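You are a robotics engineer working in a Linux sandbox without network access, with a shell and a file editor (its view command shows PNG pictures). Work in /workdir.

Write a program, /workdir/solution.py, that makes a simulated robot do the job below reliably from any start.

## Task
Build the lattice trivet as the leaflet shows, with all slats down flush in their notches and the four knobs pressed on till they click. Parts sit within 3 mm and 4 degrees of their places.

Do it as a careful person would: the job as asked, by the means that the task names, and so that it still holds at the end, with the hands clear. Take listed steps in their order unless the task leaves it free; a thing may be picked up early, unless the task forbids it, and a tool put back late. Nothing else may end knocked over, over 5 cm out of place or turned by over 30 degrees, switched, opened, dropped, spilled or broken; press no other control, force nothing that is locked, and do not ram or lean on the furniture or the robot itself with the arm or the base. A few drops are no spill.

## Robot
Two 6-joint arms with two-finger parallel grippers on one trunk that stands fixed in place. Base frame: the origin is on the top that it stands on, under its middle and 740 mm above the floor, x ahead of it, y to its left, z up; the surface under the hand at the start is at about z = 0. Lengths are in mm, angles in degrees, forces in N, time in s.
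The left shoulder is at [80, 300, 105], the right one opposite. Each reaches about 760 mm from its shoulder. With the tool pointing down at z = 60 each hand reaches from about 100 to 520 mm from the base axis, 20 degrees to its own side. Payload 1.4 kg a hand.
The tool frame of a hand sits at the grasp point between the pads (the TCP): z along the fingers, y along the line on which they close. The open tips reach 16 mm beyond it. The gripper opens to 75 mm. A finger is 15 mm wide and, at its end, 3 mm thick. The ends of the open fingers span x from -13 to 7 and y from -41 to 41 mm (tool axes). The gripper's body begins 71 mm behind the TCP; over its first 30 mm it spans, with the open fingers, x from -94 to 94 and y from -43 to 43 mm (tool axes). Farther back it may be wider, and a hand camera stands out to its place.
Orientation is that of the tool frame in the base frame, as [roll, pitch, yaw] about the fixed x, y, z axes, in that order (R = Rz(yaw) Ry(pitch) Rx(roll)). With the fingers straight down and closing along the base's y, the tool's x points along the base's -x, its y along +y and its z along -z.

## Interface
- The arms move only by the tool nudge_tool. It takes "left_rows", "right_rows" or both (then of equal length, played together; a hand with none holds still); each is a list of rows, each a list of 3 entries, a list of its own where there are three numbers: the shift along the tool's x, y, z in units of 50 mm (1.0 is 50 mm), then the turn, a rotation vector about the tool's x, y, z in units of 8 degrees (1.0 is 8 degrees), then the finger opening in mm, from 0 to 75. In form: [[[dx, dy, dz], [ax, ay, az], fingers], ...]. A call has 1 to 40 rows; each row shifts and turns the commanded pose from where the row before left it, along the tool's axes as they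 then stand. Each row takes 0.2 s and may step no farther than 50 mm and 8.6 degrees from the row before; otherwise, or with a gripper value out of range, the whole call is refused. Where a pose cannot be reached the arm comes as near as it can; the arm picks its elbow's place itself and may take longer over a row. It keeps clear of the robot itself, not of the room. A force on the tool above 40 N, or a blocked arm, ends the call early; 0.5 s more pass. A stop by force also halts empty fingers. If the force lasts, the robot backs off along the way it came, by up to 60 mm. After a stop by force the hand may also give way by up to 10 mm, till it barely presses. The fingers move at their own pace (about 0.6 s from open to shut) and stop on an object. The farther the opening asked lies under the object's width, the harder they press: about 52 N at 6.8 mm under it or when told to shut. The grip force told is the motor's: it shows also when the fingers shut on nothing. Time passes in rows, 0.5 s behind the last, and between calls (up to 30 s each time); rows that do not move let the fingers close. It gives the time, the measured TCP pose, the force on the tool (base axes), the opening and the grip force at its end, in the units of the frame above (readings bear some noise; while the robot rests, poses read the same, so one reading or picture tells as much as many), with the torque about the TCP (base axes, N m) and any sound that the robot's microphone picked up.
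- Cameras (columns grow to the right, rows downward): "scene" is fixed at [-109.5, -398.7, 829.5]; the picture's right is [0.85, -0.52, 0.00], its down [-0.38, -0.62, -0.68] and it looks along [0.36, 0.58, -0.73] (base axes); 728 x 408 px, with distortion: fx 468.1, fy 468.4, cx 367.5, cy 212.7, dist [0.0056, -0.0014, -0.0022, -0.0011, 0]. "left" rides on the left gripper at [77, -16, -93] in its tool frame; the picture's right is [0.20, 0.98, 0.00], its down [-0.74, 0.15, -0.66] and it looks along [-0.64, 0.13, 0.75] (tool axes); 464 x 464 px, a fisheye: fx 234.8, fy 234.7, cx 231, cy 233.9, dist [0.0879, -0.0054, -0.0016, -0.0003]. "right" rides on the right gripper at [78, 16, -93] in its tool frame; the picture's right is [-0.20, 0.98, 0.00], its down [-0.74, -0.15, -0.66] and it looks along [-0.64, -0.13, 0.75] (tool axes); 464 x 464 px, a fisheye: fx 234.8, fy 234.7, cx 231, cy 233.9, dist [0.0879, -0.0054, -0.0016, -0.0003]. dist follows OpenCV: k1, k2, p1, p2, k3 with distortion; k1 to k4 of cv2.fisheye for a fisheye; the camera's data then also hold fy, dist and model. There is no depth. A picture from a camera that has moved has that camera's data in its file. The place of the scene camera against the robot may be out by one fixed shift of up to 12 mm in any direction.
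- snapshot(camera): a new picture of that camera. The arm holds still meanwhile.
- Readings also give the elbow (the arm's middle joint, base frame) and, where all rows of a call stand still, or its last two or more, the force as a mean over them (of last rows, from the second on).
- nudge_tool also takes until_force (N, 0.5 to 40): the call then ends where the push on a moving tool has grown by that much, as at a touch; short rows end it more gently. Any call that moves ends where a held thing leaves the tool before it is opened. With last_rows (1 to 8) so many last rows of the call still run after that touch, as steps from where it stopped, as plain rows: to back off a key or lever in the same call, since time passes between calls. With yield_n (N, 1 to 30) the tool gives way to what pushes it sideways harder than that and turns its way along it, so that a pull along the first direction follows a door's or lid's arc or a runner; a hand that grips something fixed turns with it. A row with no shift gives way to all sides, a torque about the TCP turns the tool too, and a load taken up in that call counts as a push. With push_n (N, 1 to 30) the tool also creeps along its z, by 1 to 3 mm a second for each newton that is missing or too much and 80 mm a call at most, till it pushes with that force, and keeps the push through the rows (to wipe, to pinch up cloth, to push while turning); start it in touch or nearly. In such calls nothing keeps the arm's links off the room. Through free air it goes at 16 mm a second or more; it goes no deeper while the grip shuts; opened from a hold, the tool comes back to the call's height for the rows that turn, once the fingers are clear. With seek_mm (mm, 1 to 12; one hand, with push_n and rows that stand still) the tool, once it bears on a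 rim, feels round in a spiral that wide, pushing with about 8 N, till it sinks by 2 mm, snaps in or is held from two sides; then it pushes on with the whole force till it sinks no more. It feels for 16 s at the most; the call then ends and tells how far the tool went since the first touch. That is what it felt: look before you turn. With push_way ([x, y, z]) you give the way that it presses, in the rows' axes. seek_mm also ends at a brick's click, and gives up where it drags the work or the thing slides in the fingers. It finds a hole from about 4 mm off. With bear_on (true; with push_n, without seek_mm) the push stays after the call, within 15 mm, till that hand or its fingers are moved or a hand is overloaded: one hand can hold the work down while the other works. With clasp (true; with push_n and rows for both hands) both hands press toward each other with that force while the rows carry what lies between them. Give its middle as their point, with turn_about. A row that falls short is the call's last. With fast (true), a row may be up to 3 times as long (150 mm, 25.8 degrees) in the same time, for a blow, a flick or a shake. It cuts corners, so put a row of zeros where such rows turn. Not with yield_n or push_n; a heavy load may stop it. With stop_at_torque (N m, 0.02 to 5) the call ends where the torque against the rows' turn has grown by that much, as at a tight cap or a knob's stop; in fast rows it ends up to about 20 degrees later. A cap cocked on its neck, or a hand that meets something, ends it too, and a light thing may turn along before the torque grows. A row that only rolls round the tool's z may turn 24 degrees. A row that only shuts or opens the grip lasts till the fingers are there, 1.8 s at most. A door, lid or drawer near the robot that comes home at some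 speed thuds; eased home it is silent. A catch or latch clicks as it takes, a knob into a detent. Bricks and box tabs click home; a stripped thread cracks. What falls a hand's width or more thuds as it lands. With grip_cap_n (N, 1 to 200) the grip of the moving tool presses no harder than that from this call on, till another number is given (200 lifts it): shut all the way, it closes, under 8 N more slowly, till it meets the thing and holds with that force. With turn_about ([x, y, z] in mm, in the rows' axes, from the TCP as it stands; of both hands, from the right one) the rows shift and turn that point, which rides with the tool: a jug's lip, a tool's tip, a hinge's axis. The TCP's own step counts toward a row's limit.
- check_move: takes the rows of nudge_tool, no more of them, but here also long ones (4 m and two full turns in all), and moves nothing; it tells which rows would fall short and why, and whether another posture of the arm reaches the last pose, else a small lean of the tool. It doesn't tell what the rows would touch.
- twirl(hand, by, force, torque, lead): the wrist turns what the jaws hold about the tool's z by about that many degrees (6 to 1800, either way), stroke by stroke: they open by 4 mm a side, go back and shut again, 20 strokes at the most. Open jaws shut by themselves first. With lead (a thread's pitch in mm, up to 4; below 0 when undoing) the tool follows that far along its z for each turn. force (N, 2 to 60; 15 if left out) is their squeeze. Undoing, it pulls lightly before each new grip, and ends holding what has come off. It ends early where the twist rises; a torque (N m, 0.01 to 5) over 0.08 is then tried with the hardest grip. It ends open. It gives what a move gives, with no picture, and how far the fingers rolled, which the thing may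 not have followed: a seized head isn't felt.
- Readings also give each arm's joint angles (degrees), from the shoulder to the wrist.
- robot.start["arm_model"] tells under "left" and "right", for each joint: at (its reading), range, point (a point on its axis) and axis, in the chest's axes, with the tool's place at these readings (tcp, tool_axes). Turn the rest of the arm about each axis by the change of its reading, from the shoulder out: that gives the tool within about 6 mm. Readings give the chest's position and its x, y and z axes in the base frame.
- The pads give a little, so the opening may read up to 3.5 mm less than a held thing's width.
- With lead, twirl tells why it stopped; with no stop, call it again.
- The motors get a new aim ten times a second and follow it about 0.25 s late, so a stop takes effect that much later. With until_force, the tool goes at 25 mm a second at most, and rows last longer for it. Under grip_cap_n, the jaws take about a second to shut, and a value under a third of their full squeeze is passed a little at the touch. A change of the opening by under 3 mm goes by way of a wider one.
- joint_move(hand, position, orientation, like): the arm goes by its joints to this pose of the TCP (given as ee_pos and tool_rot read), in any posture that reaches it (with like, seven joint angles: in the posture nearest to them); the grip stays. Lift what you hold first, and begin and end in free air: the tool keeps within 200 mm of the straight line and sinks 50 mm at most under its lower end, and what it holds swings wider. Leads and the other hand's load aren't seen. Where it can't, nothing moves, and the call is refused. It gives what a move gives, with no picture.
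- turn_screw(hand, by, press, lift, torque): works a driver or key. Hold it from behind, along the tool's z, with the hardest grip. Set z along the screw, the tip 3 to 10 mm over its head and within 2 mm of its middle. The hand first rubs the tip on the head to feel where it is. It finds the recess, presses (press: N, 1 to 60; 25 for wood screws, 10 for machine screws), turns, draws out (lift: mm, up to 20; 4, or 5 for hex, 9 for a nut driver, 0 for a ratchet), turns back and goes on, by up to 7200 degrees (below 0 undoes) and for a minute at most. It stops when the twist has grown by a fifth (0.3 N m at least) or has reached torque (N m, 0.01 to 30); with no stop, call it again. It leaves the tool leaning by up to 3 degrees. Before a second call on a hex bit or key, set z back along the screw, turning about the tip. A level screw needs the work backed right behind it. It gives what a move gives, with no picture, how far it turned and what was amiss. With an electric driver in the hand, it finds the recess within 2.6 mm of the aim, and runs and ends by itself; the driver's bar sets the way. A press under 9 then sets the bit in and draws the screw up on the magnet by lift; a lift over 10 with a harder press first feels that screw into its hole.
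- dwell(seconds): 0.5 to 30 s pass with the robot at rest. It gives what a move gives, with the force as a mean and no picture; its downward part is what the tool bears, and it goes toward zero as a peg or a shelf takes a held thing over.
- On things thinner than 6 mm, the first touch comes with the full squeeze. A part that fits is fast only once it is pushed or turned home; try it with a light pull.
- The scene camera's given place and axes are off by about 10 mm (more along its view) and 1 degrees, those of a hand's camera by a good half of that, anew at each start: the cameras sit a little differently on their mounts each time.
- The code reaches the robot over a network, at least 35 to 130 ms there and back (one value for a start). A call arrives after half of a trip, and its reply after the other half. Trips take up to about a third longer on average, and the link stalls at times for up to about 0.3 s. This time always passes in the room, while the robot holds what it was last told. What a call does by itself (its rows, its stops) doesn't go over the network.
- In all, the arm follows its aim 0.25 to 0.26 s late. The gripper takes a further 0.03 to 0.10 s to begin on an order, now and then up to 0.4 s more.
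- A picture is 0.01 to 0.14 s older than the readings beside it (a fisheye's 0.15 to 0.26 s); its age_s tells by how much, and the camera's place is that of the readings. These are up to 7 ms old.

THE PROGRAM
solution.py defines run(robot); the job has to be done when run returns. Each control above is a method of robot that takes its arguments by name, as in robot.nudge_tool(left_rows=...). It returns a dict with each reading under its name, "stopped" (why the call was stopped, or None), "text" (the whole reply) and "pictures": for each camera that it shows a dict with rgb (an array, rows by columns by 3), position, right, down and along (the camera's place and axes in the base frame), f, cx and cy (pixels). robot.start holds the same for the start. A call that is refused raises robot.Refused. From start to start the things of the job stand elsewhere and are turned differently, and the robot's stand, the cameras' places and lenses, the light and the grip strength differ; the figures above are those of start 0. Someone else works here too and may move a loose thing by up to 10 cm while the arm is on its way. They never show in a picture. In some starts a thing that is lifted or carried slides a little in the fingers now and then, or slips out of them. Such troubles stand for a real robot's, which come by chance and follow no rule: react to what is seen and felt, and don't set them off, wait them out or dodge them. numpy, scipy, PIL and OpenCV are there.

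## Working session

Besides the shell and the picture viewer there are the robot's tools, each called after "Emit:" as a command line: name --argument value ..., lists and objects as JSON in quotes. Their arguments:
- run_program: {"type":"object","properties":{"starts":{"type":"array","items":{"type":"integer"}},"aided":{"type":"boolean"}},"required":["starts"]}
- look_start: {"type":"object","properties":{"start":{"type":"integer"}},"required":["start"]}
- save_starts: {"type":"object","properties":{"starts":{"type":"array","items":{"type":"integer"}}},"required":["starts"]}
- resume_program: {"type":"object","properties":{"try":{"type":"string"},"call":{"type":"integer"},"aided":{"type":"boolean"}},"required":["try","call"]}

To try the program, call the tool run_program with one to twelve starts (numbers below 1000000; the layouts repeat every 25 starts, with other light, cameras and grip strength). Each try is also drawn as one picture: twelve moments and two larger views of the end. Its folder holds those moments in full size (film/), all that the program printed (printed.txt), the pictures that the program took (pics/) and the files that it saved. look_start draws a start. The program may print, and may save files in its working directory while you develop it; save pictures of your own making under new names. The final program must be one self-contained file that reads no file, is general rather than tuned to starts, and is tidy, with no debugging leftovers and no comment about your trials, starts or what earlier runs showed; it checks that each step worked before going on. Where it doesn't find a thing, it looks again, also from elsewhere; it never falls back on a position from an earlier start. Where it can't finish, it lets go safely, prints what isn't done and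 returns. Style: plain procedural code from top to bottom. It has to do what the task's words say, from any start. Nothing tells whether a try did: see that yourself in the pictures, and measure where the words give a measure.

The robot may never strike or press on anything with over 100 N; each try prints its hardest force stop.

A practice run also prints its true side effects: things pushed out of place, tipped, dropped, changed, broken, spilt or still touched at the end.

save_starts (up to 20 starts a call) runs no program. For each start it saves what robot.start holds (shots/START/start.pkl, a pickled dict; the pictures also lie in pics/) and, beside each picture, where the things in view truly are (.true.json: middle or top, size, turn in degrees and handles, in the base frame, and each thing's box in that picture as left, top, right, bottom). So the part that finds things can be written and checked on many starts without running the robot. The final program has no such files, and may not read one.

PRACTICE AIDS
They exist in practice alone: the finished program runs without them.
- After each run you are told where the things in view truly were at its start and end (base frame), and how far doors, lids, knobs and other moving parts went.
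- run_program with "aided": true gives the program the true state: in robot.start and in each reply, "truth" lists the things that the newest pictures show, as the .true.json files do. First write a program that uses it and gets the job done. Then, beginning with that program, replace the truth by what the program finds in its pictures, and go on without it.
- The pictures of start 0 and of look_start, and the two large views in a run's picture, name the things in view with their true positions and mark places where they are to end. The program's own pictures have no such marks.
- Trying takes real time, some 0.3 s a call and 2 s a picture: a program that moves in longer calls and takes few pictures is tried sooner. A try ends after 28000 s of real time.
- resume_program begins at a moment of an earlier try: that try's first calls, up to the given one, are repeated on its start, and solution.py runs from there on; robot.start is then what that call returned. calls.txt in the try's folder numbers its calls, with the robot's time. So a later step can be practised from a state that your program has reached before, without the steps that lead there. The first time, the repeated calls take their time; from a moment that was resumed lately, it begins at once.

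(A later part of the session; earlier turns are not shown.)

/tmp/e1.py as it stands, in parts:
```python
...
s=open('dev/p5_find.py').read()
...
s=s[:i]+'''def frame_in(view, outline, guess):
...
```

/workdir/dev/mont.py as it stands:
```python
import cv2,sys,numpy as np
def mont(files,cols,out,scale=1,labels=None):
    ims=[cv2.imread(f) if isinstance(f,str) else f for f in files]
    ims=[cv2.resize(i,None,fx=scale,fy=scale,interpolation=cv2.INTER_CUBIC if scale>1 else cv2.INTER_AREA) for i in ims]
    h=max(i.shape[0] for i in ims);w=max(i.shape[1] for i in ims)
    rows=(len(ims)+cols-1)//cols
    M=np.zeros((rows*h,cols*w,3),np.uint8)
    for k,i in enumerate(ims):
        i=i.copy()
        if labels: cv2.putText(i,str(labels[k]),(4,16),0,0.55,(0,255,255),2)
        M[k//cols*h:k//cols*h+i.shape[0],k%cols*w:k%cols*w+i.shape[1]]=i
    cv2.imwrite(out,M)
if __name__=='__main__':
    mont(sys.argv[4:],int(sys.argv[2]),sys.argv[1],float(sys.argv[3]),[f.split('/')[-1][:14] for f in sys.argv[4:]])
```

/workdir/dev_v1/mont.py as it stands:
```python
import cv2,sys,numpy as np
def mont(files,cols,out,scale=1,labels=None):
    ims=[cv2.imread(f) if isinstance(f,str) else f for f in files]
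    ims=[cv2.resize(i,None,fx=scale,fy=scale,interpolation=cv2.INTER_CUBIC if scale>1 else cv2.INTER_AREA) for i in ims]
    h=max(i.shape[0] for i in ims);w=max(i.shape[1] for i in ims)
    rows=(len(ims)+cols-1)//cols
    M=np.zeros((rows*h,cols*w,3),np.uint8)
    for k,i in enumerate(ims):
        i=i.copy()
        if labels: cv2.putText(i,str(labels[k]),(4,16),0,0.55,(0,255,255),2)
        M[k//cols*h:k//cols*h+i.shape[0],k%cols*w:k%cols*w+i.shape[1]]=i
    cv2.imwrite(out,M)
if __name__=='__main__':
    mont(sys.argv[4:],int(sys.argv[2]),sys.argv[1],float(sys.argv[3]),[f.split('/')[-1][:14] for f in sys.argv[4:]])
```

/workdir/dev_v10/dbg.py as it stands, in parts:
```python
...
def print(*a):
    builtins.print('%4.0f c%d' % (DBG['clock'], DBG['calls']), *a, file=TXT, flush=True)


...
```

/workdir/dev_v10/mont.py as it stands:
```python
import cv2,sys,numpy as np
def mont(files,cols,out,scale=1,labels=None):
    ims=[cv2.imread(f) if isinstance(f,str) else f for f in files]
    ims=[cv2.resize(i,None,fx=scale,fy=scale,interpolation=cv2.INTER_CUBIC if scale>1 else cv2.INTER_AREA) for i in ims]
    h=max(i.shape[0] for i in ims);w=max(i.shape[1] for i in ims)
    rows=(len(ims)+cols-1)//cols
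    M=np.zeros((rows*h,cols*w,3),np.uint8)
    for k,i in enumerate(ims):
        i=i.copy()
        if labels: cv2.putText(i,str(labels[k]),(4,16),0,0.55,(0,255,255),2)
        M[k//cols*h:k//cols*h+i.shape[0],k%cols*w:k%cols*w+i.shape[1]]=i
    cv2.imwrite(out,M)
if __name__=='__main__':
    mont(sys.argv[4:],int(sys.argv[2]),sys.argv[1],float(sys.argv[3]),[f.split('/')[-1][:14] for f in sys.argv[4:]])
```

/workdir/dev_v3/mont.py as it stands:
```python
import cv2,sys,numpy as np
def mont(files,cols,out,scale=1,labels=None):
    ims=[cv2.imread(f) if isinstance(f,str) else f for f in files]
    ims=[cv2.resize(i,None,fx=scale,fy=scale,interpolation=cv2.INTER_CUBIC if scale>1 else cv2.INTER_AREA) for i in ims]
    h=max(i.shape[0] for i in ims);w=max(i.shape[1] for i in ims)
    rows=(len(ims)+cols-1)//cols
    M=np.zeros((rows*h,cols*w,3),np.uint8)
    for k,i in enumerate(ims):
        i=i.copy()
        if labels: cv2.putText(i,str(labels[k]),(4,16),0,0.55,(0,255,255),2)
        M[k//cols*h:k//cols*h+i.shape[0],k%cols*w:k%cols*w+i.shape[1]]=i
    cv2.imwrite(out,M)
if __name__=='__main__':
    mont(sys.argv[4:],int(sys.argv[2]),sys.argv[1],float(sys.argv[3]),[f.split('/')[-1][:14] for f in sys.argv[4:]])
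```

Emit:
run_program --starts '[2012,2013,2014,2015,2016,2017,2018,2019,2020,2021,2022,2023]'

```text
start 2012: the program ran to its end; ended at 755 s after 415 calls; force stops 0; side effects: none; picture: runs/035_start2012/film.png
truly, at the start (base frame, mm): trivet frame middle [237.0, 242.0, 18.0], turned -93.0 degrees; long slat middle [145.0, 545.0, 10.0], turned -109.0 degrees; long slat middle [220.0, 534.0, 10.0], turned -92.0 degrees; long slat middle [281.0, 550.0, 10.0], turned -91.0 degrees; long slat middle [318.0, 515.0, 10.0], turned -87.0 degrees; short slat middle [266.0, -62.0, 10.0], turned 1.0 degrees; short slat middle [306.0, 62.0, 10.0], turned 2.0 degrees; short slat middle [298.0, 23.0, 10.0], turned -4.0 degrees; short slat middle [200.0, -137.0, 10.0], turned -28.0 degrees; short slat middle [238.0, -23.0, 10.0], turned -3.0 degrees; corner knob middle [441.0, 572.0, 11.0], turned 80.0 degrees; corner knob middle [381.0, 522.0, 11.0], turned 95.0 degrees; corner knob middle [359.0, 468.0, 11.0], turned 80.0 degrees; corner knob middle [377.0, 382.0, 11.0], turned 101.0 degrees; tall glass middle [618.0, -279.0, 75.0], turned -70.0 degrees; art brush middle [627.0, -261.0, 125.0], turned 25.0 degrees
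truly, at the end (base frame, mm): trivet frame middle [237.0, 243.0, 18.0], turned -93.0 degrees; long slat middle [290.0, 240.0, 18.0], turned 87.0 degrees; long slat middle [254.0, 241.0, 18.0], turned 87.0 degrees; long slat middle [218.0, 243.0, 18.0], turned 87.0 degrees; long slat middle [182.0, 245.0, 18.0], turned -93.0 degrees; short slat middle [240.0, 318.0, 18.0], turned 177.0 degrees; short slat middle [235.0, 204.0, 18.0], turned -3.0 degrees; short slat middle [233.0, 167.0, 18.0], turned -3.0 degrees; short slat middle [238.0, 280.0, 18.0], turned -3.0 degrees; short slat middle [236.0, 242.0, 18.0], turned -3.0 degrees; corner knob middle [140.0, 133.0, 39.0], turned -54.0 degrees; corner knob middle [333.0, 352.0, 39.0], turned 55.0 degrees; corner knob middle [151.0, 361.0, 39.0], turned 106.0 degrees; corner knob middle [322.0, 125.0, 39.0], turned 3.0 degrees; leaflet middle [533.0, 321.0, 133.0], turned -93.0 degrees
The trivet is built.

start 2013: the program ran to its end; ended at 788 s after 462 calls; force stops 0; side effects: none; picture: runs/035_start2013/film.png
truly, at the start (base frame, mm): trivet frame middle [335.0, 194.0, 18.0], turned -127.0 degrees; long slat middle [457.0, 491.0, 10.0], turned -104.0 degrees; long slat middle [531.0, 416.0, 10.0], turned -135.0 degrees; long slat middle [549.0, 384.0, 10.0], turned -136.0 degrees; long slat middle [612.0, 381.0, 10.0], turned -139.0 degrees; short slat middle [103.0, 10.0, 10.0], turned -46.0 degrees; short slat middle [237.0, 53.0, 10.0], turned -43.0 degrees; short slat middle [223.0, 15.0, 10.0], turned -44.0 degrees; short slat middle [149.0, -149.0, 10.0], turned -73.0 degrees; short slat middle [190.0, -23.0, 10.0], turned -45.0 degrees; corner knob middle [728.0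, 277.0, 11.0], turned 59.0 degrees; corner knob middle [642.0, 297.0, 11.0], turned 52.0 degrees; corner knob middle [646.0, 217.0, 11.0], turned 12.0 degrees; corner knob middle [546.0, 162.0, 11.0], turned 31.0 degrees; art brush middle [258.0, -416.0, 125.0], turned -20.0 degrees; art brush middle [261.0, -429.0, 126.0], turned -17.0 degrees
truly, at the end (base frame, mm): trivet frame middle [335.0, 193.0, 18.0], turned -127.0 degrees; long slat middle [378.0, 160.0, 18.0], turned -127.0 degrees; long slat middle [350.0, 182.0, 18.0], turned -127.0 degrees; long slat middle [321.0, 204.0, 18.0], turned -127.0 degrees; long slat middle [292.0, 225.0, 18.0], turned -127.0 degrees; short slat middle [381.0, 253.0, 18.0], turned -37.0 degrees; short slat middle [312.0, 163.0, 18.0], turned -37.0 degrees; short slat middle [290.0, 132.0, 18.0], turned -37.0 degrees; short slat middle [358.0, 223.0, 18.0], turned -37.0 degrees; short slat middle [335.0, 193.0, 18.0], turned -37.0 degrees; corner knob middle [194.0, 156.0, 39.0], turned 94.0 degrees; corner knob middle [476.0, 230.0, 39.0], turned 20.0 degrees; corner knob middle [340.0, 47.0, 39.0], turned 51.0 degrees; corner knob middle [331.0, 339.0, 39.0], turned 169.0 degrees; art brush middle [258.0, -416.0, 125.0], turned -20.0 degrees; art brush middle [261.0, -429.0, 126.0], turned -17.0 degrees
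The trivet is built.

start 2014: the program ran to its end; ended at 726 s after 421 calls; force stops 0; side effects: none; picture: runs/035_start2014/film.png
truly, at the start (base frame, mm): trivet frame middle [244.0, 172.0, 18.0], turned -88.0 degrees; long slat middle [153.0, 467.0, 10.0], turned -104.0 degrees; long slat middle [235.0, 473.0, 10.0], turned -91.0 degrees; long slat middle [269.0, 462.0, 10.0], turned -90.0 degrees; long slat middle [314.0, 451.0, 10.0], turned -95.0 degrees; short slat middle [343.0, -119.0, 10.0], turned -7.0 degrees; short slat middle [233.0, 19.0, 10.0], turned 1.0 degrees; short slat middle [267.0, -41.0, 10.0], turned 1.0 degrees; short slat middle [345.0, -203.0, 10.0], turned 16.0 degrees; short slat middle [263.0, -74.0, 10.0], turned 2.0 degrees; corner knob middle [486.0, 467.0, 11.0], turned 73.0 degrees; corner knob middle [364.0, 463.0, 11.0], turned 99.0 degrees; corner knob middle [359.0, 409.0, 11.0], turned 98.0 degrees; corner knob middle [363.0, 350.0, 11.0], turned 90.0 degrees; tall glass middle [618.0, -329.0, 75.0], turned -70.0 degrees; masking tape middle [620.0, 690.0, 13.0], turned -120.0 degrees
truly, at the end (base frame, mm): trivet frame middle [245.0, 172.0, 18.0], turned -88.0 degrees; long slat middle [299.0, 173.0, 18.0], turned 92.0 degrees; long slat middle [191.0, 170.0, 18.0], turned 92.0 degrees; long slat middle [227.0, 170.0, 18.0], turned 92.0 degrees; long slat middle [263.0, 172.0, 18.0], turned 92.0 degrees; short slat middle [243.0, 247.0, 18.0], turned 2.0 degrees; short slat middle [244.0, 209.0, 18.0], turned 2.0 degrees; short slat middle [245.0, 171.0, 18.0], turned 2.0 degrees; short slat middle [246.0, 133.0, 18.0], turned -178.0 degrees; short slat middle [248.0, 95.0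, 18.0], turned 2.0 degrees; corner knob middle [332.0, 288.0, 39.0], turned 50.0 degrees; corner knob middle [150.0, 283.0, 39.0], turned 125.0 degrees; corner knob middle [158.0, 55.0, 39.0], turned 8.0 degrees; corner knob middle [340.0, 61.0, 39.0], turned 18.0 degrees; leaflet middle [530.0, 183.0, 133.0], turned -103.0 degrees; art brush middle [627.0, -311.0, 125.0], turned 25.0 degrees
long part: the long part has gone
The trivet is built.

start 2015: the program ran to its end; ended at 925 s after 507 calls; force stops 0; side effects: none; picture: runs/035_start2015/film.png
truly, at the start (base frame, mm): trivet frame middle [242.0, 129.0, 18.0], turned -94.0 degrees; long slat middle [169.0, 415.0, 10.0], turned -91.0 degrees; long slat middle [228.0, 403.0, 10.0], turned -84.0 degrees; long slat middle [269.0, 412.0, 10.0], turned -90.0 degrees; long slat middle [297.0, 444.0, 10.0], turned -90.0 degrees; short slat middle [256.0, -173.0, 10.0], turned 4.0 degrees; short slat middle [293.0, -32.0, 10.0], turned -5.0 degrees; short slat middle [236.0, -82.0, 10.0], turned -7.0 degrees; short slat middle [267.0, -234.0, 10.0], turned -7.0 degrees; short slat middle [259.0, -125.0, 10.0], turned -1.0 degrees; corner knob middle [366.0, 459.0, 11.0], turned 92.0 degrees; corner knob middle [368.0, 411.0, 11.0], turned 118.0 degrees; corner knob middle [370.0, 368.0, 11.0], turned 89.0 degrees; corner knob middle [342.0, 329.0, 11.0], turned 92.0 degrees; art brush middle [627.0, -361.0, 125.0], turned 25.0 degrees; tall glass middle [618.0, -379.0, 75.0], turned -70.0 degrees
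truly, at the end (base frame, mm): trivet frame middle [242.0, 129.0, 18.0], turned -94.0 degrees; long slat middle [187.0, 132.0, 18.0], turned 86.0 degrees; long slat middle [295.0, 125.0, 18.0], turned 86.0 degrees; long slat middle [259.0, 128.0, 18.0], turned 86.0 degrees; long slat middle [223.0, 130.0, 18.0], turned 86.0 degrees; short slat middle [247.0, 204.0, 18.0], turned -4.0 degrees; short slat middle [239.0, 91.0, 18.0], turned -4.0 degrees; short slat middle [237.0, 53.0, 18.0], turned -4.0 degrees; short slat middle [244.0, 167.0, 18.0], turned -4.0 degrees; short slat middle [242.0, 129.0, 18.0], turned -4.0 degrees; corner knob middle [340.0, 237.0, 39.0], turned 34.0 degrees; corner knob middle [325.0, 9.0, 39.0], turned -30.0 degrees; corner knob middle [143.0, 21.0, 39.0], turned -71.0 degrees; corner knob middle [158.0, 248.0, 39.0], turned 94.0 degrees; leaflet middle [544.0, 249.0, 133.0], turned -79.0 degrees
long part: the long part has gone
long part: no long part is in sight and within reach
long part: no long part is in sight and within reach
The trivet is built.

start 2016: the program ran to its end; ended at 816 s after 482 calls; force stops 0; side effects: none; picture: runs/035_start2016/film.png
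truly, at the start (base frame, mm): trivet frame middle [365.0, 179.0, 18.0], turned -133.0 degrees; long slat middle [490.0, 438.0, 10.0], turned -131.0 degrees; long slat middle [390.0, 461.0, 10.0], turned -137.0 degrees; long slat middle [543.0, 390.0, 10.0], turned -144.0 degrees; long slat middle [606.0, 357.0, 10.0], turned -134.0 degrees; short slat middle [217.0, -106.0, 10.0], turned -41.0 degrees; short slat middle [256.0, 46.0, 10.0], turned -44.0 degrees; short slat middle [229.0, 13.0, 10.0], turned -47.0 degrees; short slat middle [169.0, -157.0, 10.0], turned -57.0 degrees; short slat middle [175.0, 9.0, 10.0], turned -51.0 degrees; corner knob middle [684.0, 375.0, 11.0], turned 40.0 degrees; corner knob middle [638.0, 330.0, 11.0], turned 38.0 degrees; corner knob middle [581.0, 277.0, 11.0], turned 32.0 degrees; corner knob middle [557.0, 243.0, 11.0], turned 53.0 degrees; art brush middle [258.0, -416.0, 125.0], turned -20.0 degrees; art brush middle [261.0, -429.0, 126.0], turned -17.0 degrees
truly, at the end (base frame, mm): trivet frame middle [365.0, 179.0, 18.0], turned -133.0 degrees; long slat middle [378.0, 167.0, 18.0], turned -133.0 degrees; long slat middle [405.0, 143.0, 18.0], turned -133.0 degrees; long slat middle [352.0, 191.0, 18.0], turned -133.0 degrees; long slat middle [325.0, 216.0, 18.0], turned -133.0 degrees; short slat middle [417.0, 235.0, 18.0], turned -43.0 degrees; short slat middle [339.0, 151.0, 18.0], turned -43.0 degrees; short slat middle [313.0, 123.0, 18.0], turned -43.0 degrees; short slat middle [391.0, 207.0, 18.0], turned -43.0 degrees; short slat middle [365.0, 179.0, 18.0], turned -43.0 degrees; corner knob middle [221.0, 157.0, 39.0], turned 86.0 degrees; corner knob middle [354.0, 34.0, 39.0], turned 6.0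 degrees; corner knob middle [510.0, 201.0, 39.0], turned 14.0 degrees; corner knob middle [376.0, 325.0, 39.0], turned 174.0 degrees; art brush middle [258.0, -416.0, 125.0], turned -20.0 degrees; art brush middle [261.0, -429.0, 126.0], turned -17.0 degrees
The trivet is built.

start 2017: the program ran to its end; ended at 818 s after 469 calls; force stops 0; side effects: none; picture: runs/035_start2017/film.png
truly, at the start (base frame, mm): trivet frame middle [242.0, 228.0, 18.0], turned -90.0 degrees; long slat middle [116.0, 527.0, 10.0], turned -87.0 degrees; long slat middle [207.0, 530.0, 10.0], turned -89.0 degrees; long slat middle [255.0, 523.0, 10.0], turned -94.0 degrees; long slat middle [292.0, 512.0, 10.0], turned -90.0 degrees; short slat middle [345.0, -62.0, 10.0], turned -4.0 degrees; short slat middle [241.0, 72.0, 10.0], turned 3.0 degrees; short slat middle [183.0, 23.0, 10.0], turned -5.0 degrees; short slat middle [187.0, -140.0, 10.0], turned -18.0 degrees; short slat middle [273.0, -23.0, 10.0], turned 0.0 degrees; corner knob middle [384.0, 594.0, 11.0], turned 66.0 degrees; corner knob middle [412.0, 534.0, 11.0], turned 81.0 degrees; corner knob middle [330.0, 470.0, 11.0], turned 85.0 degrees; corner knob middle [331.0, 392.0, 11.0], turned 93.0 degrees; tall glass middle [618.0, -279.0, 75.0], turned -70.0 degrees; art brush middle [631.0, -296.0, 126.0], turned -52.0 degrees
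truly, at the end (base frame, mm): trivet frame middle [241.0, 228.0, 18.0], turned -89.0 degrees; long slat middle [295.0, 228.0, 18.0], turned 91.0 degrees; long slat middle [187.0, 227.0, 18.0], turned 91.0 degrees; long slat middle [223.0, 228.0, 18.0], turned 91.0 degrees; long slat middle [259.0, 228.0, 18.0], turned 91.0 degrees; short slat middle [242.0, 152.0, 18.0], turned 1.0 degrees; short slat middle [241.0, 266.0, 18.0], turned 1.0 degrees; short slat middle [241.0, 304.0, 18.0], turned 1.0 degrees; short slat middle [241.0, 190.0, 18.0], turned 1.0 degrees; short slat middle [241.0, 228.0, 18.0], turned 1.0 degrees; corner knob middle [149.0, 341.0, 39.0], turned -166.0 degrees; corner knob middle [331.0, 343.0, 39.0], turned 51.0 degrees; corner knob middle [334.0, 115.0, 39.0], turned 12.0 degrees; corner knob middle [152.0, 113.0, 39.0], turned -29.0 degrees; leaflet middle [508.0, 253.0, 133.0], turned -89.0 degrees; art brush middle [631.0, -296.0, 126.0], turned -52.0 degrees
The trivet is built.

start 2018: the program ran to its end; ended at 843 s after 486 calls; force stops 0; side effects: none; picture: runs/035_start2018/film.png
truly, at the start (base frame, mm): trivet frame middle [245.0, 128.0, 18.0], turned -86.0 degrees; long slat middle [162.0, 442.0, 10.0], turned -96.0 degrees; long slat middle [219.0, 427.0, 10.0], turned -93.0 degrees; long slat middle [266.0, 436.0, 10.0], turned -90.0 degrees; long slat middle [302.0, 439.0, 10.0], turned -90.0 degrees; short slat middle [304.0, -176.0, 10.0], turned 2.0 degrees; short slat middle [273.0, -38.0, 10.0], turned 5.0 degrees; short slat middle [290.0, -90.0, 10.0], turned -1.0 degrees; short slat middle [175.0, -225.0, 10.0], turned 0.0 degrees; short slat middle [308.0, -131.0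, 10.0], turned -6.0 degrees; corner knob middle [382.0, 482.0, 11.0], turned 90.0 degrees; corner knob middle [406.0, 401.0, 11.0], turned 108.0 degrees; corner knob middle [352.0, 360.0, 11.0], turned 107.0 degrees; corner knob middle [401.0, 281.0, 11.0], turned 113.0 degrees; art brush middle [627.0, -361.0, 125.0], turned 25.0 degrees; tall glass middle [618.0, -379.0, 75.0], turned -70.0 degrees
truly, at the end (base frame, mm): trivet frame middle [245.0, 128.0, 18.0], turned -86.0 degrees; long slat middle [298.0, 132.0, 18.0], turned 94.0 degrees; long slat middle [263.0, 129.0, 18.0], turned 94.0 degrees; long slat middle [191.0, 124.0, 18.0], turned 94.0 degrees; long slat middle [227.0, 126.0, 18.0], turned 94.0 degrees; short slat middle [250.0, 52.0, 18.0], turned 4.0 degrees; short slat middle [242.0, 166.0, 18.0], turned 4.0 degrees; short slat middle [239.0, 204.0, 18.0], turned 4.0 degrees; short slat middle [247.0, 90.0, 18.0], turned 4.0 degrees; short slat middle [245.0, 128.0, 18.0], turned 4.0 degrees; corner knob middle [327.0, 248.0, 39.0], turned 47.0 degrees; corner knob middle [146.0, 235.0, 39.0], turned 82.0 degrees; corner knob middle [163.0, 7.0, 39.0], turned 21.0 degrees; corner knob middle [344.0, 21.0, 39.0], turned 82.0 degrees
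The trivet is built.

start 2019: the program ran to its end; ended at 760 s after 431 calls; force stops 0; side effects: none; picture: runs/035_start2019/film.png
truly, at the start (base frame, mm): trivet frame middle [271.0, 173.0, 18.0], turned -95.0 degrees; long slat middle [132.0, 462.0, 10.0], turned -87.0 degrees; long slat middle [199.0, 466.0, 10.0], turned -86.0 degrees; long slat middle [271.0, 465.0, 10.0], turned -86.0 degrees; long slat middle [326.0, 498.0, 10.0], turned -90.0 degrees; short slat middle [336.0, -117.0, 10.0], turned -3.0 degrees; short slat middle [258.0, 1.0, 10.0], turned 2.0 degrees; short slat middle [279.0, -43.0, 10.0], turned -2.0 degrees; short slat middle [269.0, -180.0, 10.0], turned -18.0 degrees; short slat middle [314.0, -80.0, 10.0], turned 3.0 degrees; corner knob middle [400.0, 545.0, 11.0], turned 80.0 degrees; corner knob middle [414.0, 383.0, 11.0], turned 70.0 degrees; corner knob middle [374.0, 424.0, 11.0], turned 89.0 degrees; corner knob middle [439.0, 342.0, 11.0], turned 91.0 degrees; tall glass middle [618.0, -329.0, 75.0], turned -70.0 degrees; art brush middle [631.0, -346.0, 126.0], turned -52.0 degrees
truly, at the end (base frame, mm): trivet frame middle [271.0, 173.0, 18.0], turned -95.0 degrees; long slat middle [325.0, 168.0, 18.0], turned 85.0 degrees; long slat middle [289.0, 172.0, 18.0], turned 85.0 degrees; long slat middle [253.0, 174.0, 18.0], turned 85.0 degrees; long slat middle [217.0, 178.0, 18.0], turned 85.0 degrees; short slat middle [278.0, 249.0, 18.0], turned 175.0 degrees; short slat middle [268.0, 135.0, 18.0], turned -5.0 degrees; short slat middle [264.0, 97.0, 18.0], turned -5.0 degrees; short slat middle [275.0, 211.0, 18.0], turned 175.0 degrees; short slat middle [271.0, 173.0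, 18.0], turned -5.0 degrees; corner knob middle [352.0, 52.0, 39.0], turned 8.0 degrees; corner knob middle [372.0, 279.0, 39.0], turned -26.0 degrees; corner knob middle [191.0, 295.0, 39.0], turned 48.0 degrees; corner knob middle [171.0, 68.0, 39.0], turned 38.0 degrees; art brush middle [627.0, -311.0, 125.0], turned 25.0 degrees; art brush middle [631.0, -346.0, 126.0], turned -52.0 degrees
The trivet is built.

start 2020: the program ran to its end; ended at 816 s after 454 calls; force stops 0; side effects: none; picture: runs/035_start2020/film.png
truly, at the start (base frame, mm): trivet frame middle [387.0, 161.0, 18.0], turned -135.0 degrees; long slat middle [325.0, 434.0, 10.0], turned -107.0 degrees; long slat middle [411.0, 380.0, 10.0], turned -138.0 degrees; long slat middle [527.0, 420.0, 10.0], turned -135.0 degrees; long slat middle [670.0, 280.0, 10.0], turned -135.0 degrees; short slat middle [123.0, -7.0, 10.0], turned -53.0 degrees; short slat middle [159.0, 140.0, 10.0], turned -47.0 degrees; short slat middle [228.0, 15.0, 10.0], turned -49.0 degrees; short slat middle [160.0, -129.0, 10.0], turned -43.0 degrees; short slat middle [179.0, -2.0, 10.0], turned -45.0 degrees; corner knob middle [716.0, 241.0, 11.0], turned 58.0 degrees; corner knob middle [643.0, 168.0, 11.0], turned 66.0 degrees; corner knob middle [601.0, 145.0, 11.0], turned 51.0 degrees; corner knob middle [568.0, 278.0, 11.0], turned 56.0 degrees; art brush middle [258.0, -416.0, 125.0], turned -20.0 degrees; art brush middle [261.0, -429.0, 126.0], turned -17.0 degrees
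truly, at the end (base frame, mm): trivet frame middle [389.0, 162.0, 18.0], turned -135.0 degrees; long slat middle [427.0, 125.0, 18.0], turned -135.0 degrees; long slat middle [401.0, 150.0, 18.0], turned -135.0 degrees; long slat middle [376.0, 175.0, 18.0], turned -135.0 degrees; long slat middle [350.0, 200.0, 18.0], turned -135.0 degrees; short slat middle [442.0, 216.0, 18.0], turned -45.0 degrees; short slat middle [362.0, 135.0, 18.0], turned -45.0 degrees; short slat middle [335.0, 108.0, 18.0], turned -45.0 degrees; short slat middle [415.0, 190.0, 18.0], turned -45.0 degrees; short slat middle [388.0, 162.0, 18.0], turned -45.0 degrees; corner knob middle [244.0, 145.0, 39.0], turned 118.0 degrees; corner knob middle [373.0, 17.0, 39.0], turned 75.0 degrees; corner knob middle [533.0, 179.0, 39.0], turned 43.0 degrees; corner knob middle [404.0, 307.0, 39.0], turned 151.0 degrees; art brush middle [258.0, -416.0, 125.0], turned -20.0 degrees; art brush middle [261.0, -429.0, 126.0], turned -17.0 degrees
The trivet is built.

start 2021: the program ran to its end; ended at 837 s after 461 calls; force stops 0; side effects: none; picture: runs/035_start2021/film.png
truly, at the start (base frame, mm): trivet frame middle [296.0, 124.0, 18.0], turned -92.0 degrees; long slat middle [149.0, 314.0, 10.0], turned -87.0 degrees; long slat middle [210.0, 448.0, 10.0], turned -98.0 degrees; long slat middle [271.0, 403.0, 10.0], turned -95.0 degrees; long slat middle [328.0, 397.0, 10.0], turned -91.0 degrees; short slat middle [253.0, -165.0, 10.0], turned 1.0 degrees; short slat middle [307.0, -34.0, 10.0], turned -4.0 degrees; short slat middle [291.0, -80.0, 10.0], turned 5.0 degrees; short slat middle [229.0, -236.0, 10.0], turned -22.0 degrees; short slat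 middle [244.0, -128.0, 10.0], turned -1.0 degrees; corner knob middle [415.0, 478.0, 11.0], turned 115.0 degrees; corner knob middle [399.0, 416.0, 11.0], turned 78.0 degrees; corner knob middle [401.0, 342.0, 11.0], turned 77.0 degrees; corner knob middle [394.0, 295.0, 11.0], turned 77.0 degrees; leaflet middle [540.0, 188.0, 133.0], turned -89.0 degrees; tall glass middle [618.0, -379.0, 75.0], turned -70.0 degrees
truly, at the end (base frame, mm): trivet frame middle [296.0, 124.0, 18.0], turned -92.0 degrees; long slat middle [242.0, 126.0, 18.0], turned 88.0 degrees; long slat middle [349.0, 122.0, 18.0], turned 88.0 degrees; long slat middle [313.0, 124.0, 18.0], turned 88.0 degrees; long slat middle [278.0, 125.0, 18.0], turned 88.0 degrees; short slat middle [298.0, 200.0, 18.0], turned 178.0 degrees; short slat middle [294.0, 86.0, 18.0], turned -2.0 degrees; short slat middle [293.0, 49.0, 18.0], turned -2.0 degrees; short slat middle [297.0, 162.0, 18.0], turned 178.0 degrees; short slat middle [296.0, 124.0, 18.0], turned -2.0 degrees; corner knob middle [209.0, 242.0, 39.0], turned 41.0 degrees; corner knob middle [391.0, 235.0, 39.0], turned 45.0 degrees; corner knob middle [201.0, 14.0, 39.0], turned -74.0 degrees; corner knob middle [383.0, 7.0, 39.0], turned 46.0 degrees; leaflet middle [540.0, 188.0, 133.0], turned -89.0 degrees
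The trivet is built.

start 2022: the program ran to its end; ended at 699 s after 410 calls; force stops 0; side effects: none; picture: runs/035_start2022/film.png
truly, at the start (base frame, mm): trivet frame middle [343.0, 202.0, 18.0], turned -131.0 degrees; long slat middle [380.0, 481.0, 10.0], turned -118.0 degrees; long slat middle [527.0, 424.0, 10.0], turned -137.0 degrees; long slat middle [485.0, 455.0, 10.0], turned -137.0 degrees; long slat middle [575.0, 408.0, 10.0], turned -129.0 degrees; short slat middle [147.0, -14.0, 10.0], turned -48.0 degrees; short slat middle [210.0, 93.0, 10.0], turned -48.0 degrees; short slat middle [234.0, 10.0, 10.0], turned -43.0 degrees; short slat middle [132.0, -89.0, 10.0], turned -63.0 degrees; short slat middle [185.0, 6.0, 10.0], turned -49.0 degrees; corner knob middle [713.0, 313.0, 11.0], turned 57.0 degrees; corner knob middle [504.0, 268.0, 11.0], turned 55.0 degrees; corner knob middle [581.0, 308.0, 11.0], turned 8.0 degrees; corner knob middle [542.0, 239.0, 11.0], turned 31.0 degrees; art brush middle [258.0, -416.0, 125.0], turned -20.0 degrees; art brush middle [261.0, -429.0, 126.0], turned -17.0 degrees
truly, at the end (base frame, mm): trivet frame middle [344.0, 202.0, 18.0], turned -131.0 degrees; long slat middle [385.0, 167.0, 18.0], turned -131.0 degrees; long slat middle [330.0, 214.0, 18.0], turned -131.0 degrees; long slat middle [357.0, 190.0, 18.0], turned -131.0 degrees; long slat middle [303.0, 237.0, 18.0], turned -131.0 degrees; short slat middle [393.0, 259.0, 18.0], turned -41.0 degrees; short slat middle [319.0, 173.0, 18.0], turned -41.0 degrees; short slat middle [294.0, 144.0, 18.0], turned -41.0 degrees; short slat middle [368.0, 231.0, 18.0], turned -41.0 degrees; short slat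 middle [344.0, 202.0, 18.0], turned -41.0 degrees; corner knob middle [200.0, 175.0, 39.0], turned 93.0 degrees; corner knob middle [349.0, 348.0, 39.0], turned 55.0 degrees; corner knob middle [487.0, 229.0, 39.0], turned -28.0 degrees; corner knob middle [338.0, 56.0, 39.0], turned -40.0 degrees; art brush middle [258.0, -416.0, 125.0], turned -20.0 degrees; art brush middle [261.0, -429.0, 126.0], turned -17.0 degrees
The trivet is built.

start 2023: the program ran to its end; ended at 853 s after 496 calls; force stops 0; side effects: none; picture: runs/035_start2023/film.png
truly, at the start (base frame, mm): trivet frame middle [327.0, 196.0, 18.0], turned -140.0 degrees; long slat middle [477.0, 452.0, 10.0], turned -131.0 degrees; long slat middle [507.0, 408.0, 10.0], turned -138.0 degrees; long slat middle [581.0, 409.0, 10.0], turned -135.0 degrees; long slat middle [622.0, 269.0, 10.0], turned -133.0 degrees; short slat middle [185.0, -58.0, 10.0], turned -42.0 degrees; short slat middle [204.0, 84.0, 10.0], turned -47.0 degrees; short slat middle [208.0, 34.0, 10.0], turned -45.0 degrees; short slat middle [146.0, -136.0, 10.0], turned -28.0 degrees; short slat middle [141.0, 36.0, 10.0], turned -45.0 degrees; corner knob middle [659.0, 366.0, 11.0], turned 62.0 degrees; corner knob middle [497.0, 269.0, 11.0], turned 14.0 degrees; corner knob middle [577.0, 339.0, 11.0], turned 18.0 degrees; corner knob middle [552.0, 291.0, 11.0], turned 33.0 degrees; art brush middle [258.0, -416.0, 125.0], turned -20.0 degrees; art brush middle [261.0, -429.0, 126.0], turned -17.0 degrees
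truly, at the end (base frame, mm): trivet frame middle [328.0, 195.0, 18.0], turned -140.0 degrees; long slat middle [362.0, 154.0, 18.0], turned -140.0 degrees; long slat middle [339.0, 181.0, 18.0], turned -140.0 degrees; long slat middle [316.0, 208.0, 18.0], turned -140.0 degrees; long slat middle [293.0, 236.0, 18.0], turned -140.0 degrees; short slat middle [386.0, 244.0, 18.0], turned -50.0 degrees; short slat middle [299.0, 170.0, 18.0], turned -50.0 degrees; short slat middle [269.0, 146.0, 18.0], turned -50.0 degrees; short slat middle [357.0, 219.0, 18.0], turned -50.0 degrees; short slat middle [328.0, 195.0, 18.0], turned -50.0 degrees; corner knob middle [182.0, 191.0, 39.0], turned 53.0 degrees; corner knob middle [356.0, 338.0, 39.0], turned 119.0 degrees; corner knob middle [299.0, 52.0, 39.0], turned -130.0 degrees; corner knob middle [474.0, 199.0, 39.0], turned 20.0 degrees; art brush middle [258.0, -416.0, 125.0], turned -20.0 degrees; art brush middle [261.0, -429.0, 126.0], turned -17.0 degrees
The trivet is built.
```

```bash
cd /workdir; export OMP_NUM_THREADS=1 OPENBLAS_NUM_THREADS=1; python3 dev/ends.py 035; ls runs/035_start2015; cat dev/ends.py
```

```text
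calls.txt
film
film.png
pics
printed.txt
solution.py
import sys,glob; sys.path.insert(0,'dev')
from mont import mont
ds=sorted(glob.glob('runs/%s_start*'%sys.argv[1]))
fs=[sorted(glob.glob(d+'/pics/*_left.png'),key=lambda f:int(f.split('/')[-1].split('_')[0]))[-1] for d in ds]
mont(fs,4,'dev/a.png',float(sys.argv[2]) if len(sys.argv)>2 else .9,[d.split('start')[1] for d in ds])
```

View /workdir/dev/a.png

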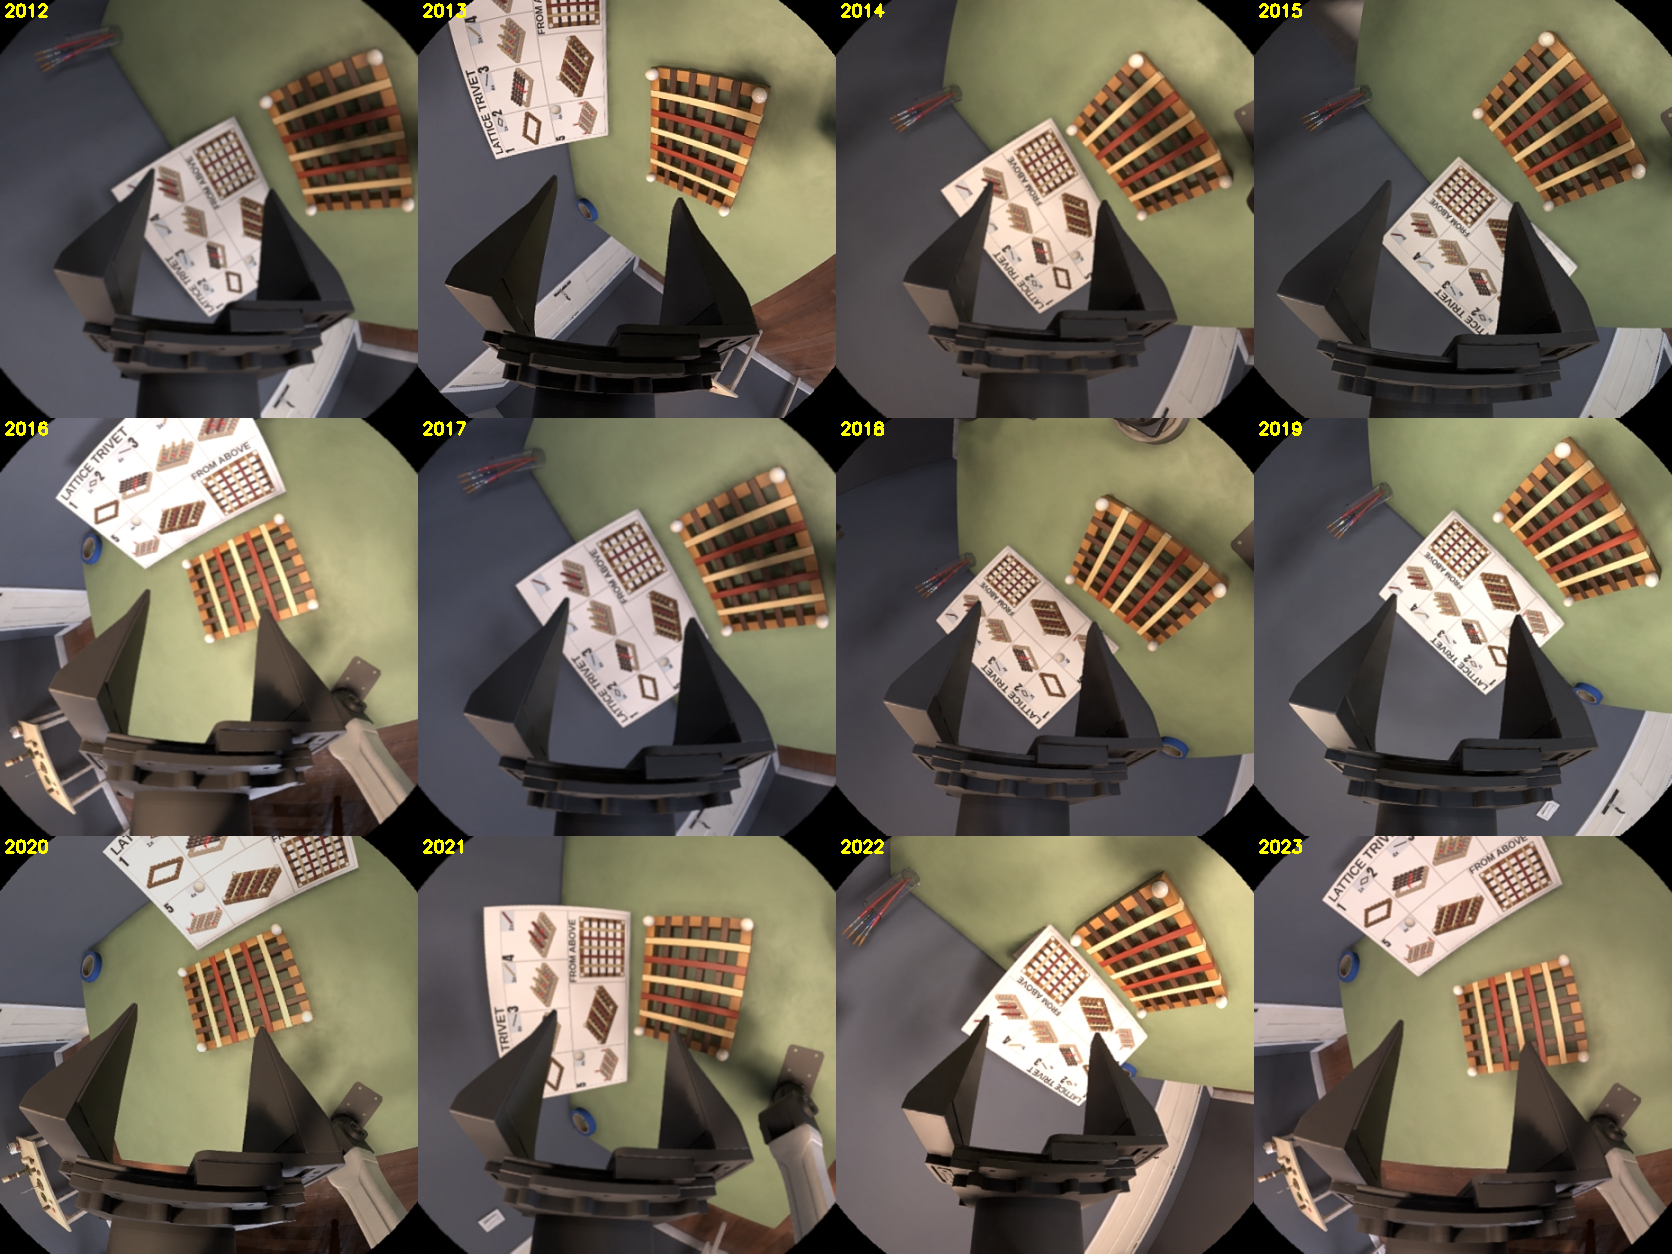

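```bash
cd /workdir; head -130 runs/035_start2015/calls.txt | cut -c1-110 | awk 'NR>=25' | head -110; ls runs/035_start2015/pics | head -60 | tr '\n' ' '; cat dev/rl.py; cat dev/mont.py
```

```text
25 41.4 s snapshot
26 41.6 s check_move
27 46.7 s nudge_tool
28 46.8 s snapshot
29 47.0 s check_move
30 50.1 s nudge_tool
31 50.2 s snapshot
32 55.8 s check_move
33 63.1 s nudge_tool
34 63.2 s snapshot
35 66.8 s nudge_tool
36 66.9 s snapshot
37 69.9 s nudge_tool
38 71.3 s nudge_tool
39 74.4 s nudge_tool
40 74.5 s snapshot
41 74.9 s check_move
42 82.8 s nudge_tool
43 83.6 s joint_move
44 83.8 s snapshot
45 87.0 s nudge_tool
46 87.2 s snapshot
47 90.4 s nudge_tool
48 90.6 s snapshot
49 93.6 s nudge_tool
50 96.3 s nudge_tool
51 96.4 s snapshot
52 99.8 s nudge_tool
53 100.0 s snapshot
54 103.2 s nudge_tool
55 103.3 s snapshot
56 106.6 s nudge_tool
57 106.7 s snapshot
58 110.0 s nudge_tool
59 110.1 s snapshot
60 111.8 s nudge_tool
61 114.7 s nudge_tool
62 114.8 s check_move
63 117.4 s nudge_tool
64 117.6 s snapshot
65 118.1 s check_move
66 125.8 s nudge_tool
67 125.9 s snapshot
68 129.3 s nudge_tool
69 129.4 s snapshot
70 132.2 s nudge_tool
71 132.3 s snapshot
72 133.3 s check_move
73 136.2 s nudge_tool
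74 136.3 s snapshot
75 139.9 s nudge_tool
76 140.0 s snapshot
77 143.0 s nudge_tool
78 144.5 s nudge_tool
79 147.5 s nudge_tool
80 147.6 s snapshot
81 148.1 s check_move
82 155.7 s nudge_tool
83 156.6 s joint_move
84 156.7 s snapshot
85 160.0 s nudge_tool
86 160.1 s snapshot
87 163.3 s nudge_tool
88 163.6 s snapshot
89 166.5 s nudge_tool
90 168.9 s nudge_tool
91 169.0 s snapshot
92 170.7 s nudge_tool
93 173.5 s nudge_tool
94 173.7 s check_move
95 176.3 s nudge_tool
96 176.4 s snapshot
97 176.9 s check_move
98 184.6 s nudge_tool
99 184.7 s snapshot
100 188.2 s nudge_tool
101 188.3 s snapshot
102 191.3 s nudge_tool
103 192.8 s nudge_tool
104 195.8 s nudge_tool
105 195.9 s snapshot
106 196.3 s check_move
107 204.0 s nudge_tool
108 204.8 s joint_move
109 205.0 s snapshot
110 208.2 s nudge_tool
111 208.4 s snapshot
112 211.2 s nudge_tool
113 213.7 s nudge_tool
114 213.9 s snapshot
115 217.4 s nudge_tool
116 217.6 s snapshot
117 220.9 s nudge_tool
118 221.0 s snapshot
119 222.7 s nudge_tool
120 225.6 s nudge_tool
121 225.8 s check_move
122 228.4 s nudge_tool
123 228.5 s snapshot
124 231.8 s nudge_tool
125 231.9 s snapshot
126 233.0 s check_move
127 240.4 s nudge_tool
128 240.6 s snapshot
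129 240.8 s check_move
130 244.1 s nudge_tool
000_left.json 000_left.png 000_right.json 000_right.png 000_scene.json 000_scene.png 009_left.json 009_left.png 012_left.json 012_left.png 016_left.json 016_left.png 019_left.json 019_left.png 023_left.json 023_left.png 026_left.json 026_left.png 030_left.json 030_left.png 034_left.json 034_left.png 037_left.json 037_left.png 042_left.json 042_left.png 044_left.json 044_left.png 049_left.json 049_left.png 055_left.json 055_left.png 057_left.json 057_left.png 060_left.json 060_left.png 064_left.json 064_left.png 066_left.json 066_left.png 069_left.json 069_left.png 071_left.json 071_left.png 074_left.json 074_left.png 080_left.json 080_left.png 084_left.json 084_left.png 086_left.json 086_left.png 088_left.json 088_left.png 092_left.json 092_left.png 094_left.json 094_left.png 099_left.json 099_left.png # load a run's views
exec(open('dev/env.py').read())
class Run:
    def __init__(s,d):
        s.d='runs/'+d; s.LOG=pickle.load(open(s.d+'/log.pkl','rb'))
        s.states=[e for t,e in s.LOG if t=='state']; s.fits={}
        for t,e in s.LOG:
            if t=='fit': s.fits.setdefault(e['view']['id'],[]).append(e)
    def cell(s,i):
        c=[e for e in s.states if e['id']<=i]; return (c[-1] if c else s.states[0])['cell']
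    def view(s,i,name='left'):
        v=dict(s.fits[i][0]['view']); v['rgb']=cv2.imread(s.d+'/v%04d.png'%i)[...,::-1].copy(); v['arm']=a=s.cell(i)[v.get('name',name)]
        v['open']=open_pixels(v,a['camera'],v['opening']); v['classes'],v['bright']=colour_classes(v); return v
import cv2,sys,numpy as np
def mont(files,cols,out,scale=1,labels=None):
    ims=[cv2.imread(f) if isinstance(f,str) else f for f in files]
    ims=[cv2.resize(i,None,fx=scale,fy=scale,interpolation=cv2.INTER_CUBIC if scale>1 else cv2.INTER_AREA) for i in ims]
    h=max(i.shape[0] for i in ims);w=max(i.shape[1] for i in ims)
    rows=(len(ims)+cols-1)//cols
    M=np.zeros((rows*h,cols*w,3),np.uint8)
    for k,i in enumerate(ims):
        i=i.copy()
        if labels: cv2.putText(i,str(labels[k]),(4,16),0,0.55,(0,255,255),2)
        M[k//cols*h:k//cols*h+i.shape[0],k%cols*w:k%cols*w+i.shape[1]]=i
    cv2.imwrite(out,M)
if __name__=='__main__':
    mont(sys.argv[4:],int(sys.argv[2]),sys.argv[1],float(sys.argv[3]),[f.split('/')[-1][:14] for f in sys.argv[4:]])
```

View /workdir/runs/035_start2015/film.png

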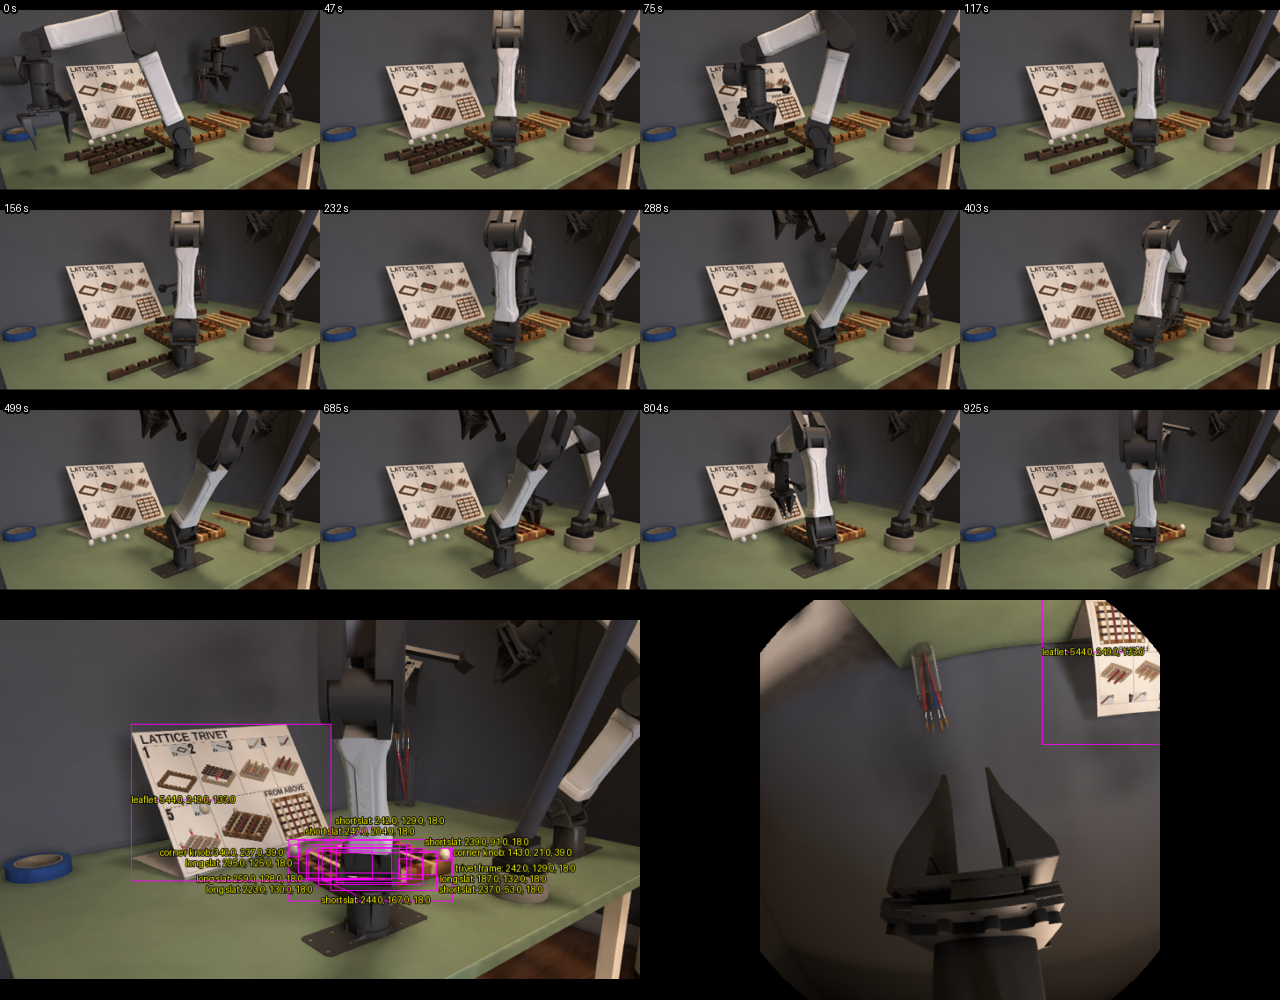

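```bash
cd /workdir; export OMP_NUM_THREADS=1 OPENBLAS_NUM_THREADS=1; awk '$1>=123 && $1<=215 && $4!="check_move"{printf "%s:%s:%s ",$1,$2,substr($4,1,2)}' runs/035_start2015/calls.txt; echo; python3 - <<'E'
import sys,glob; sys.path.insert(0,'dev')
from mont import mont
d='runs/035_start2015'
fs=sorted([f for f in glob.glob(d+'/pics/*.png')],key=lambda f:int(f.split('/')[-1].split('_')[0]))[3:]
snaps=[l.split() for l in open(d+'/calls.txt') if 'snapshot' in l]
print(len(fs),len(snaps))
sel=[(f,s) for f,s in zip(fs,snaps) if 123<=int(s[0])<=215 or 66<int(s[0])<72]
mont([f for f,s in sel],7,'dev/a.png',.55,[s[0]+' '+f.split('_')[-1][:1] for f,s in sel])
E
```

```text
123:228.5:sn 124:231.8:nu 125:231.9:sn 127:240.4:nu 128:240.6:sn 130:244.1:nu 131:244.2:sn 133:249.8:nu 134:249.9:sn 136:254.6:nu 137:254.7:sn 139:258.2:nu 140:258.4:sn 142:261.9:nu 143:262.1:sn 145:266.7:nu 146:266.9:sn 148:272.1:nu 149:272.3:sn 151:281.1:nu 153:285.1:nu 154:285.2:sn 156:288.5:nu 157:288.6:sn 159:291.6:nu 160:291.8:sn 162:296.4:nu 163:296.6:sn 165:300.2:nu 166:300.4:sn 168:304.0:nu 169:304.2:sn 171:314.1:nu 173:320.1:nu 174:320.2:sn 176:323.7:nu 177:323.8:sn 179:329.3:nu 180:329.4:sn 182:333.9:nu 183:334.0:sn 185:337.5:nu 186:337.7:sn 188:341.1:nu 189:341.3:sn 191:345.7:nu 192:345.9:sn 194:351.1:nu 195:351.3:sn 197:354.6:nu 198:354.7:sn 200:366.9:nu 201:367.0:sn 202:370.3:nu 203:370.4:sn 204:373.4:nu 205:375.0:nu 206:378.0:nu 207:378.2:sn 208:380.5:nu 210:389.3:nu 211:390.1:jo 212:390.3:sn 213:393.6:nu 214:393.9:sn 215:397.2:nu 
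152 152
```

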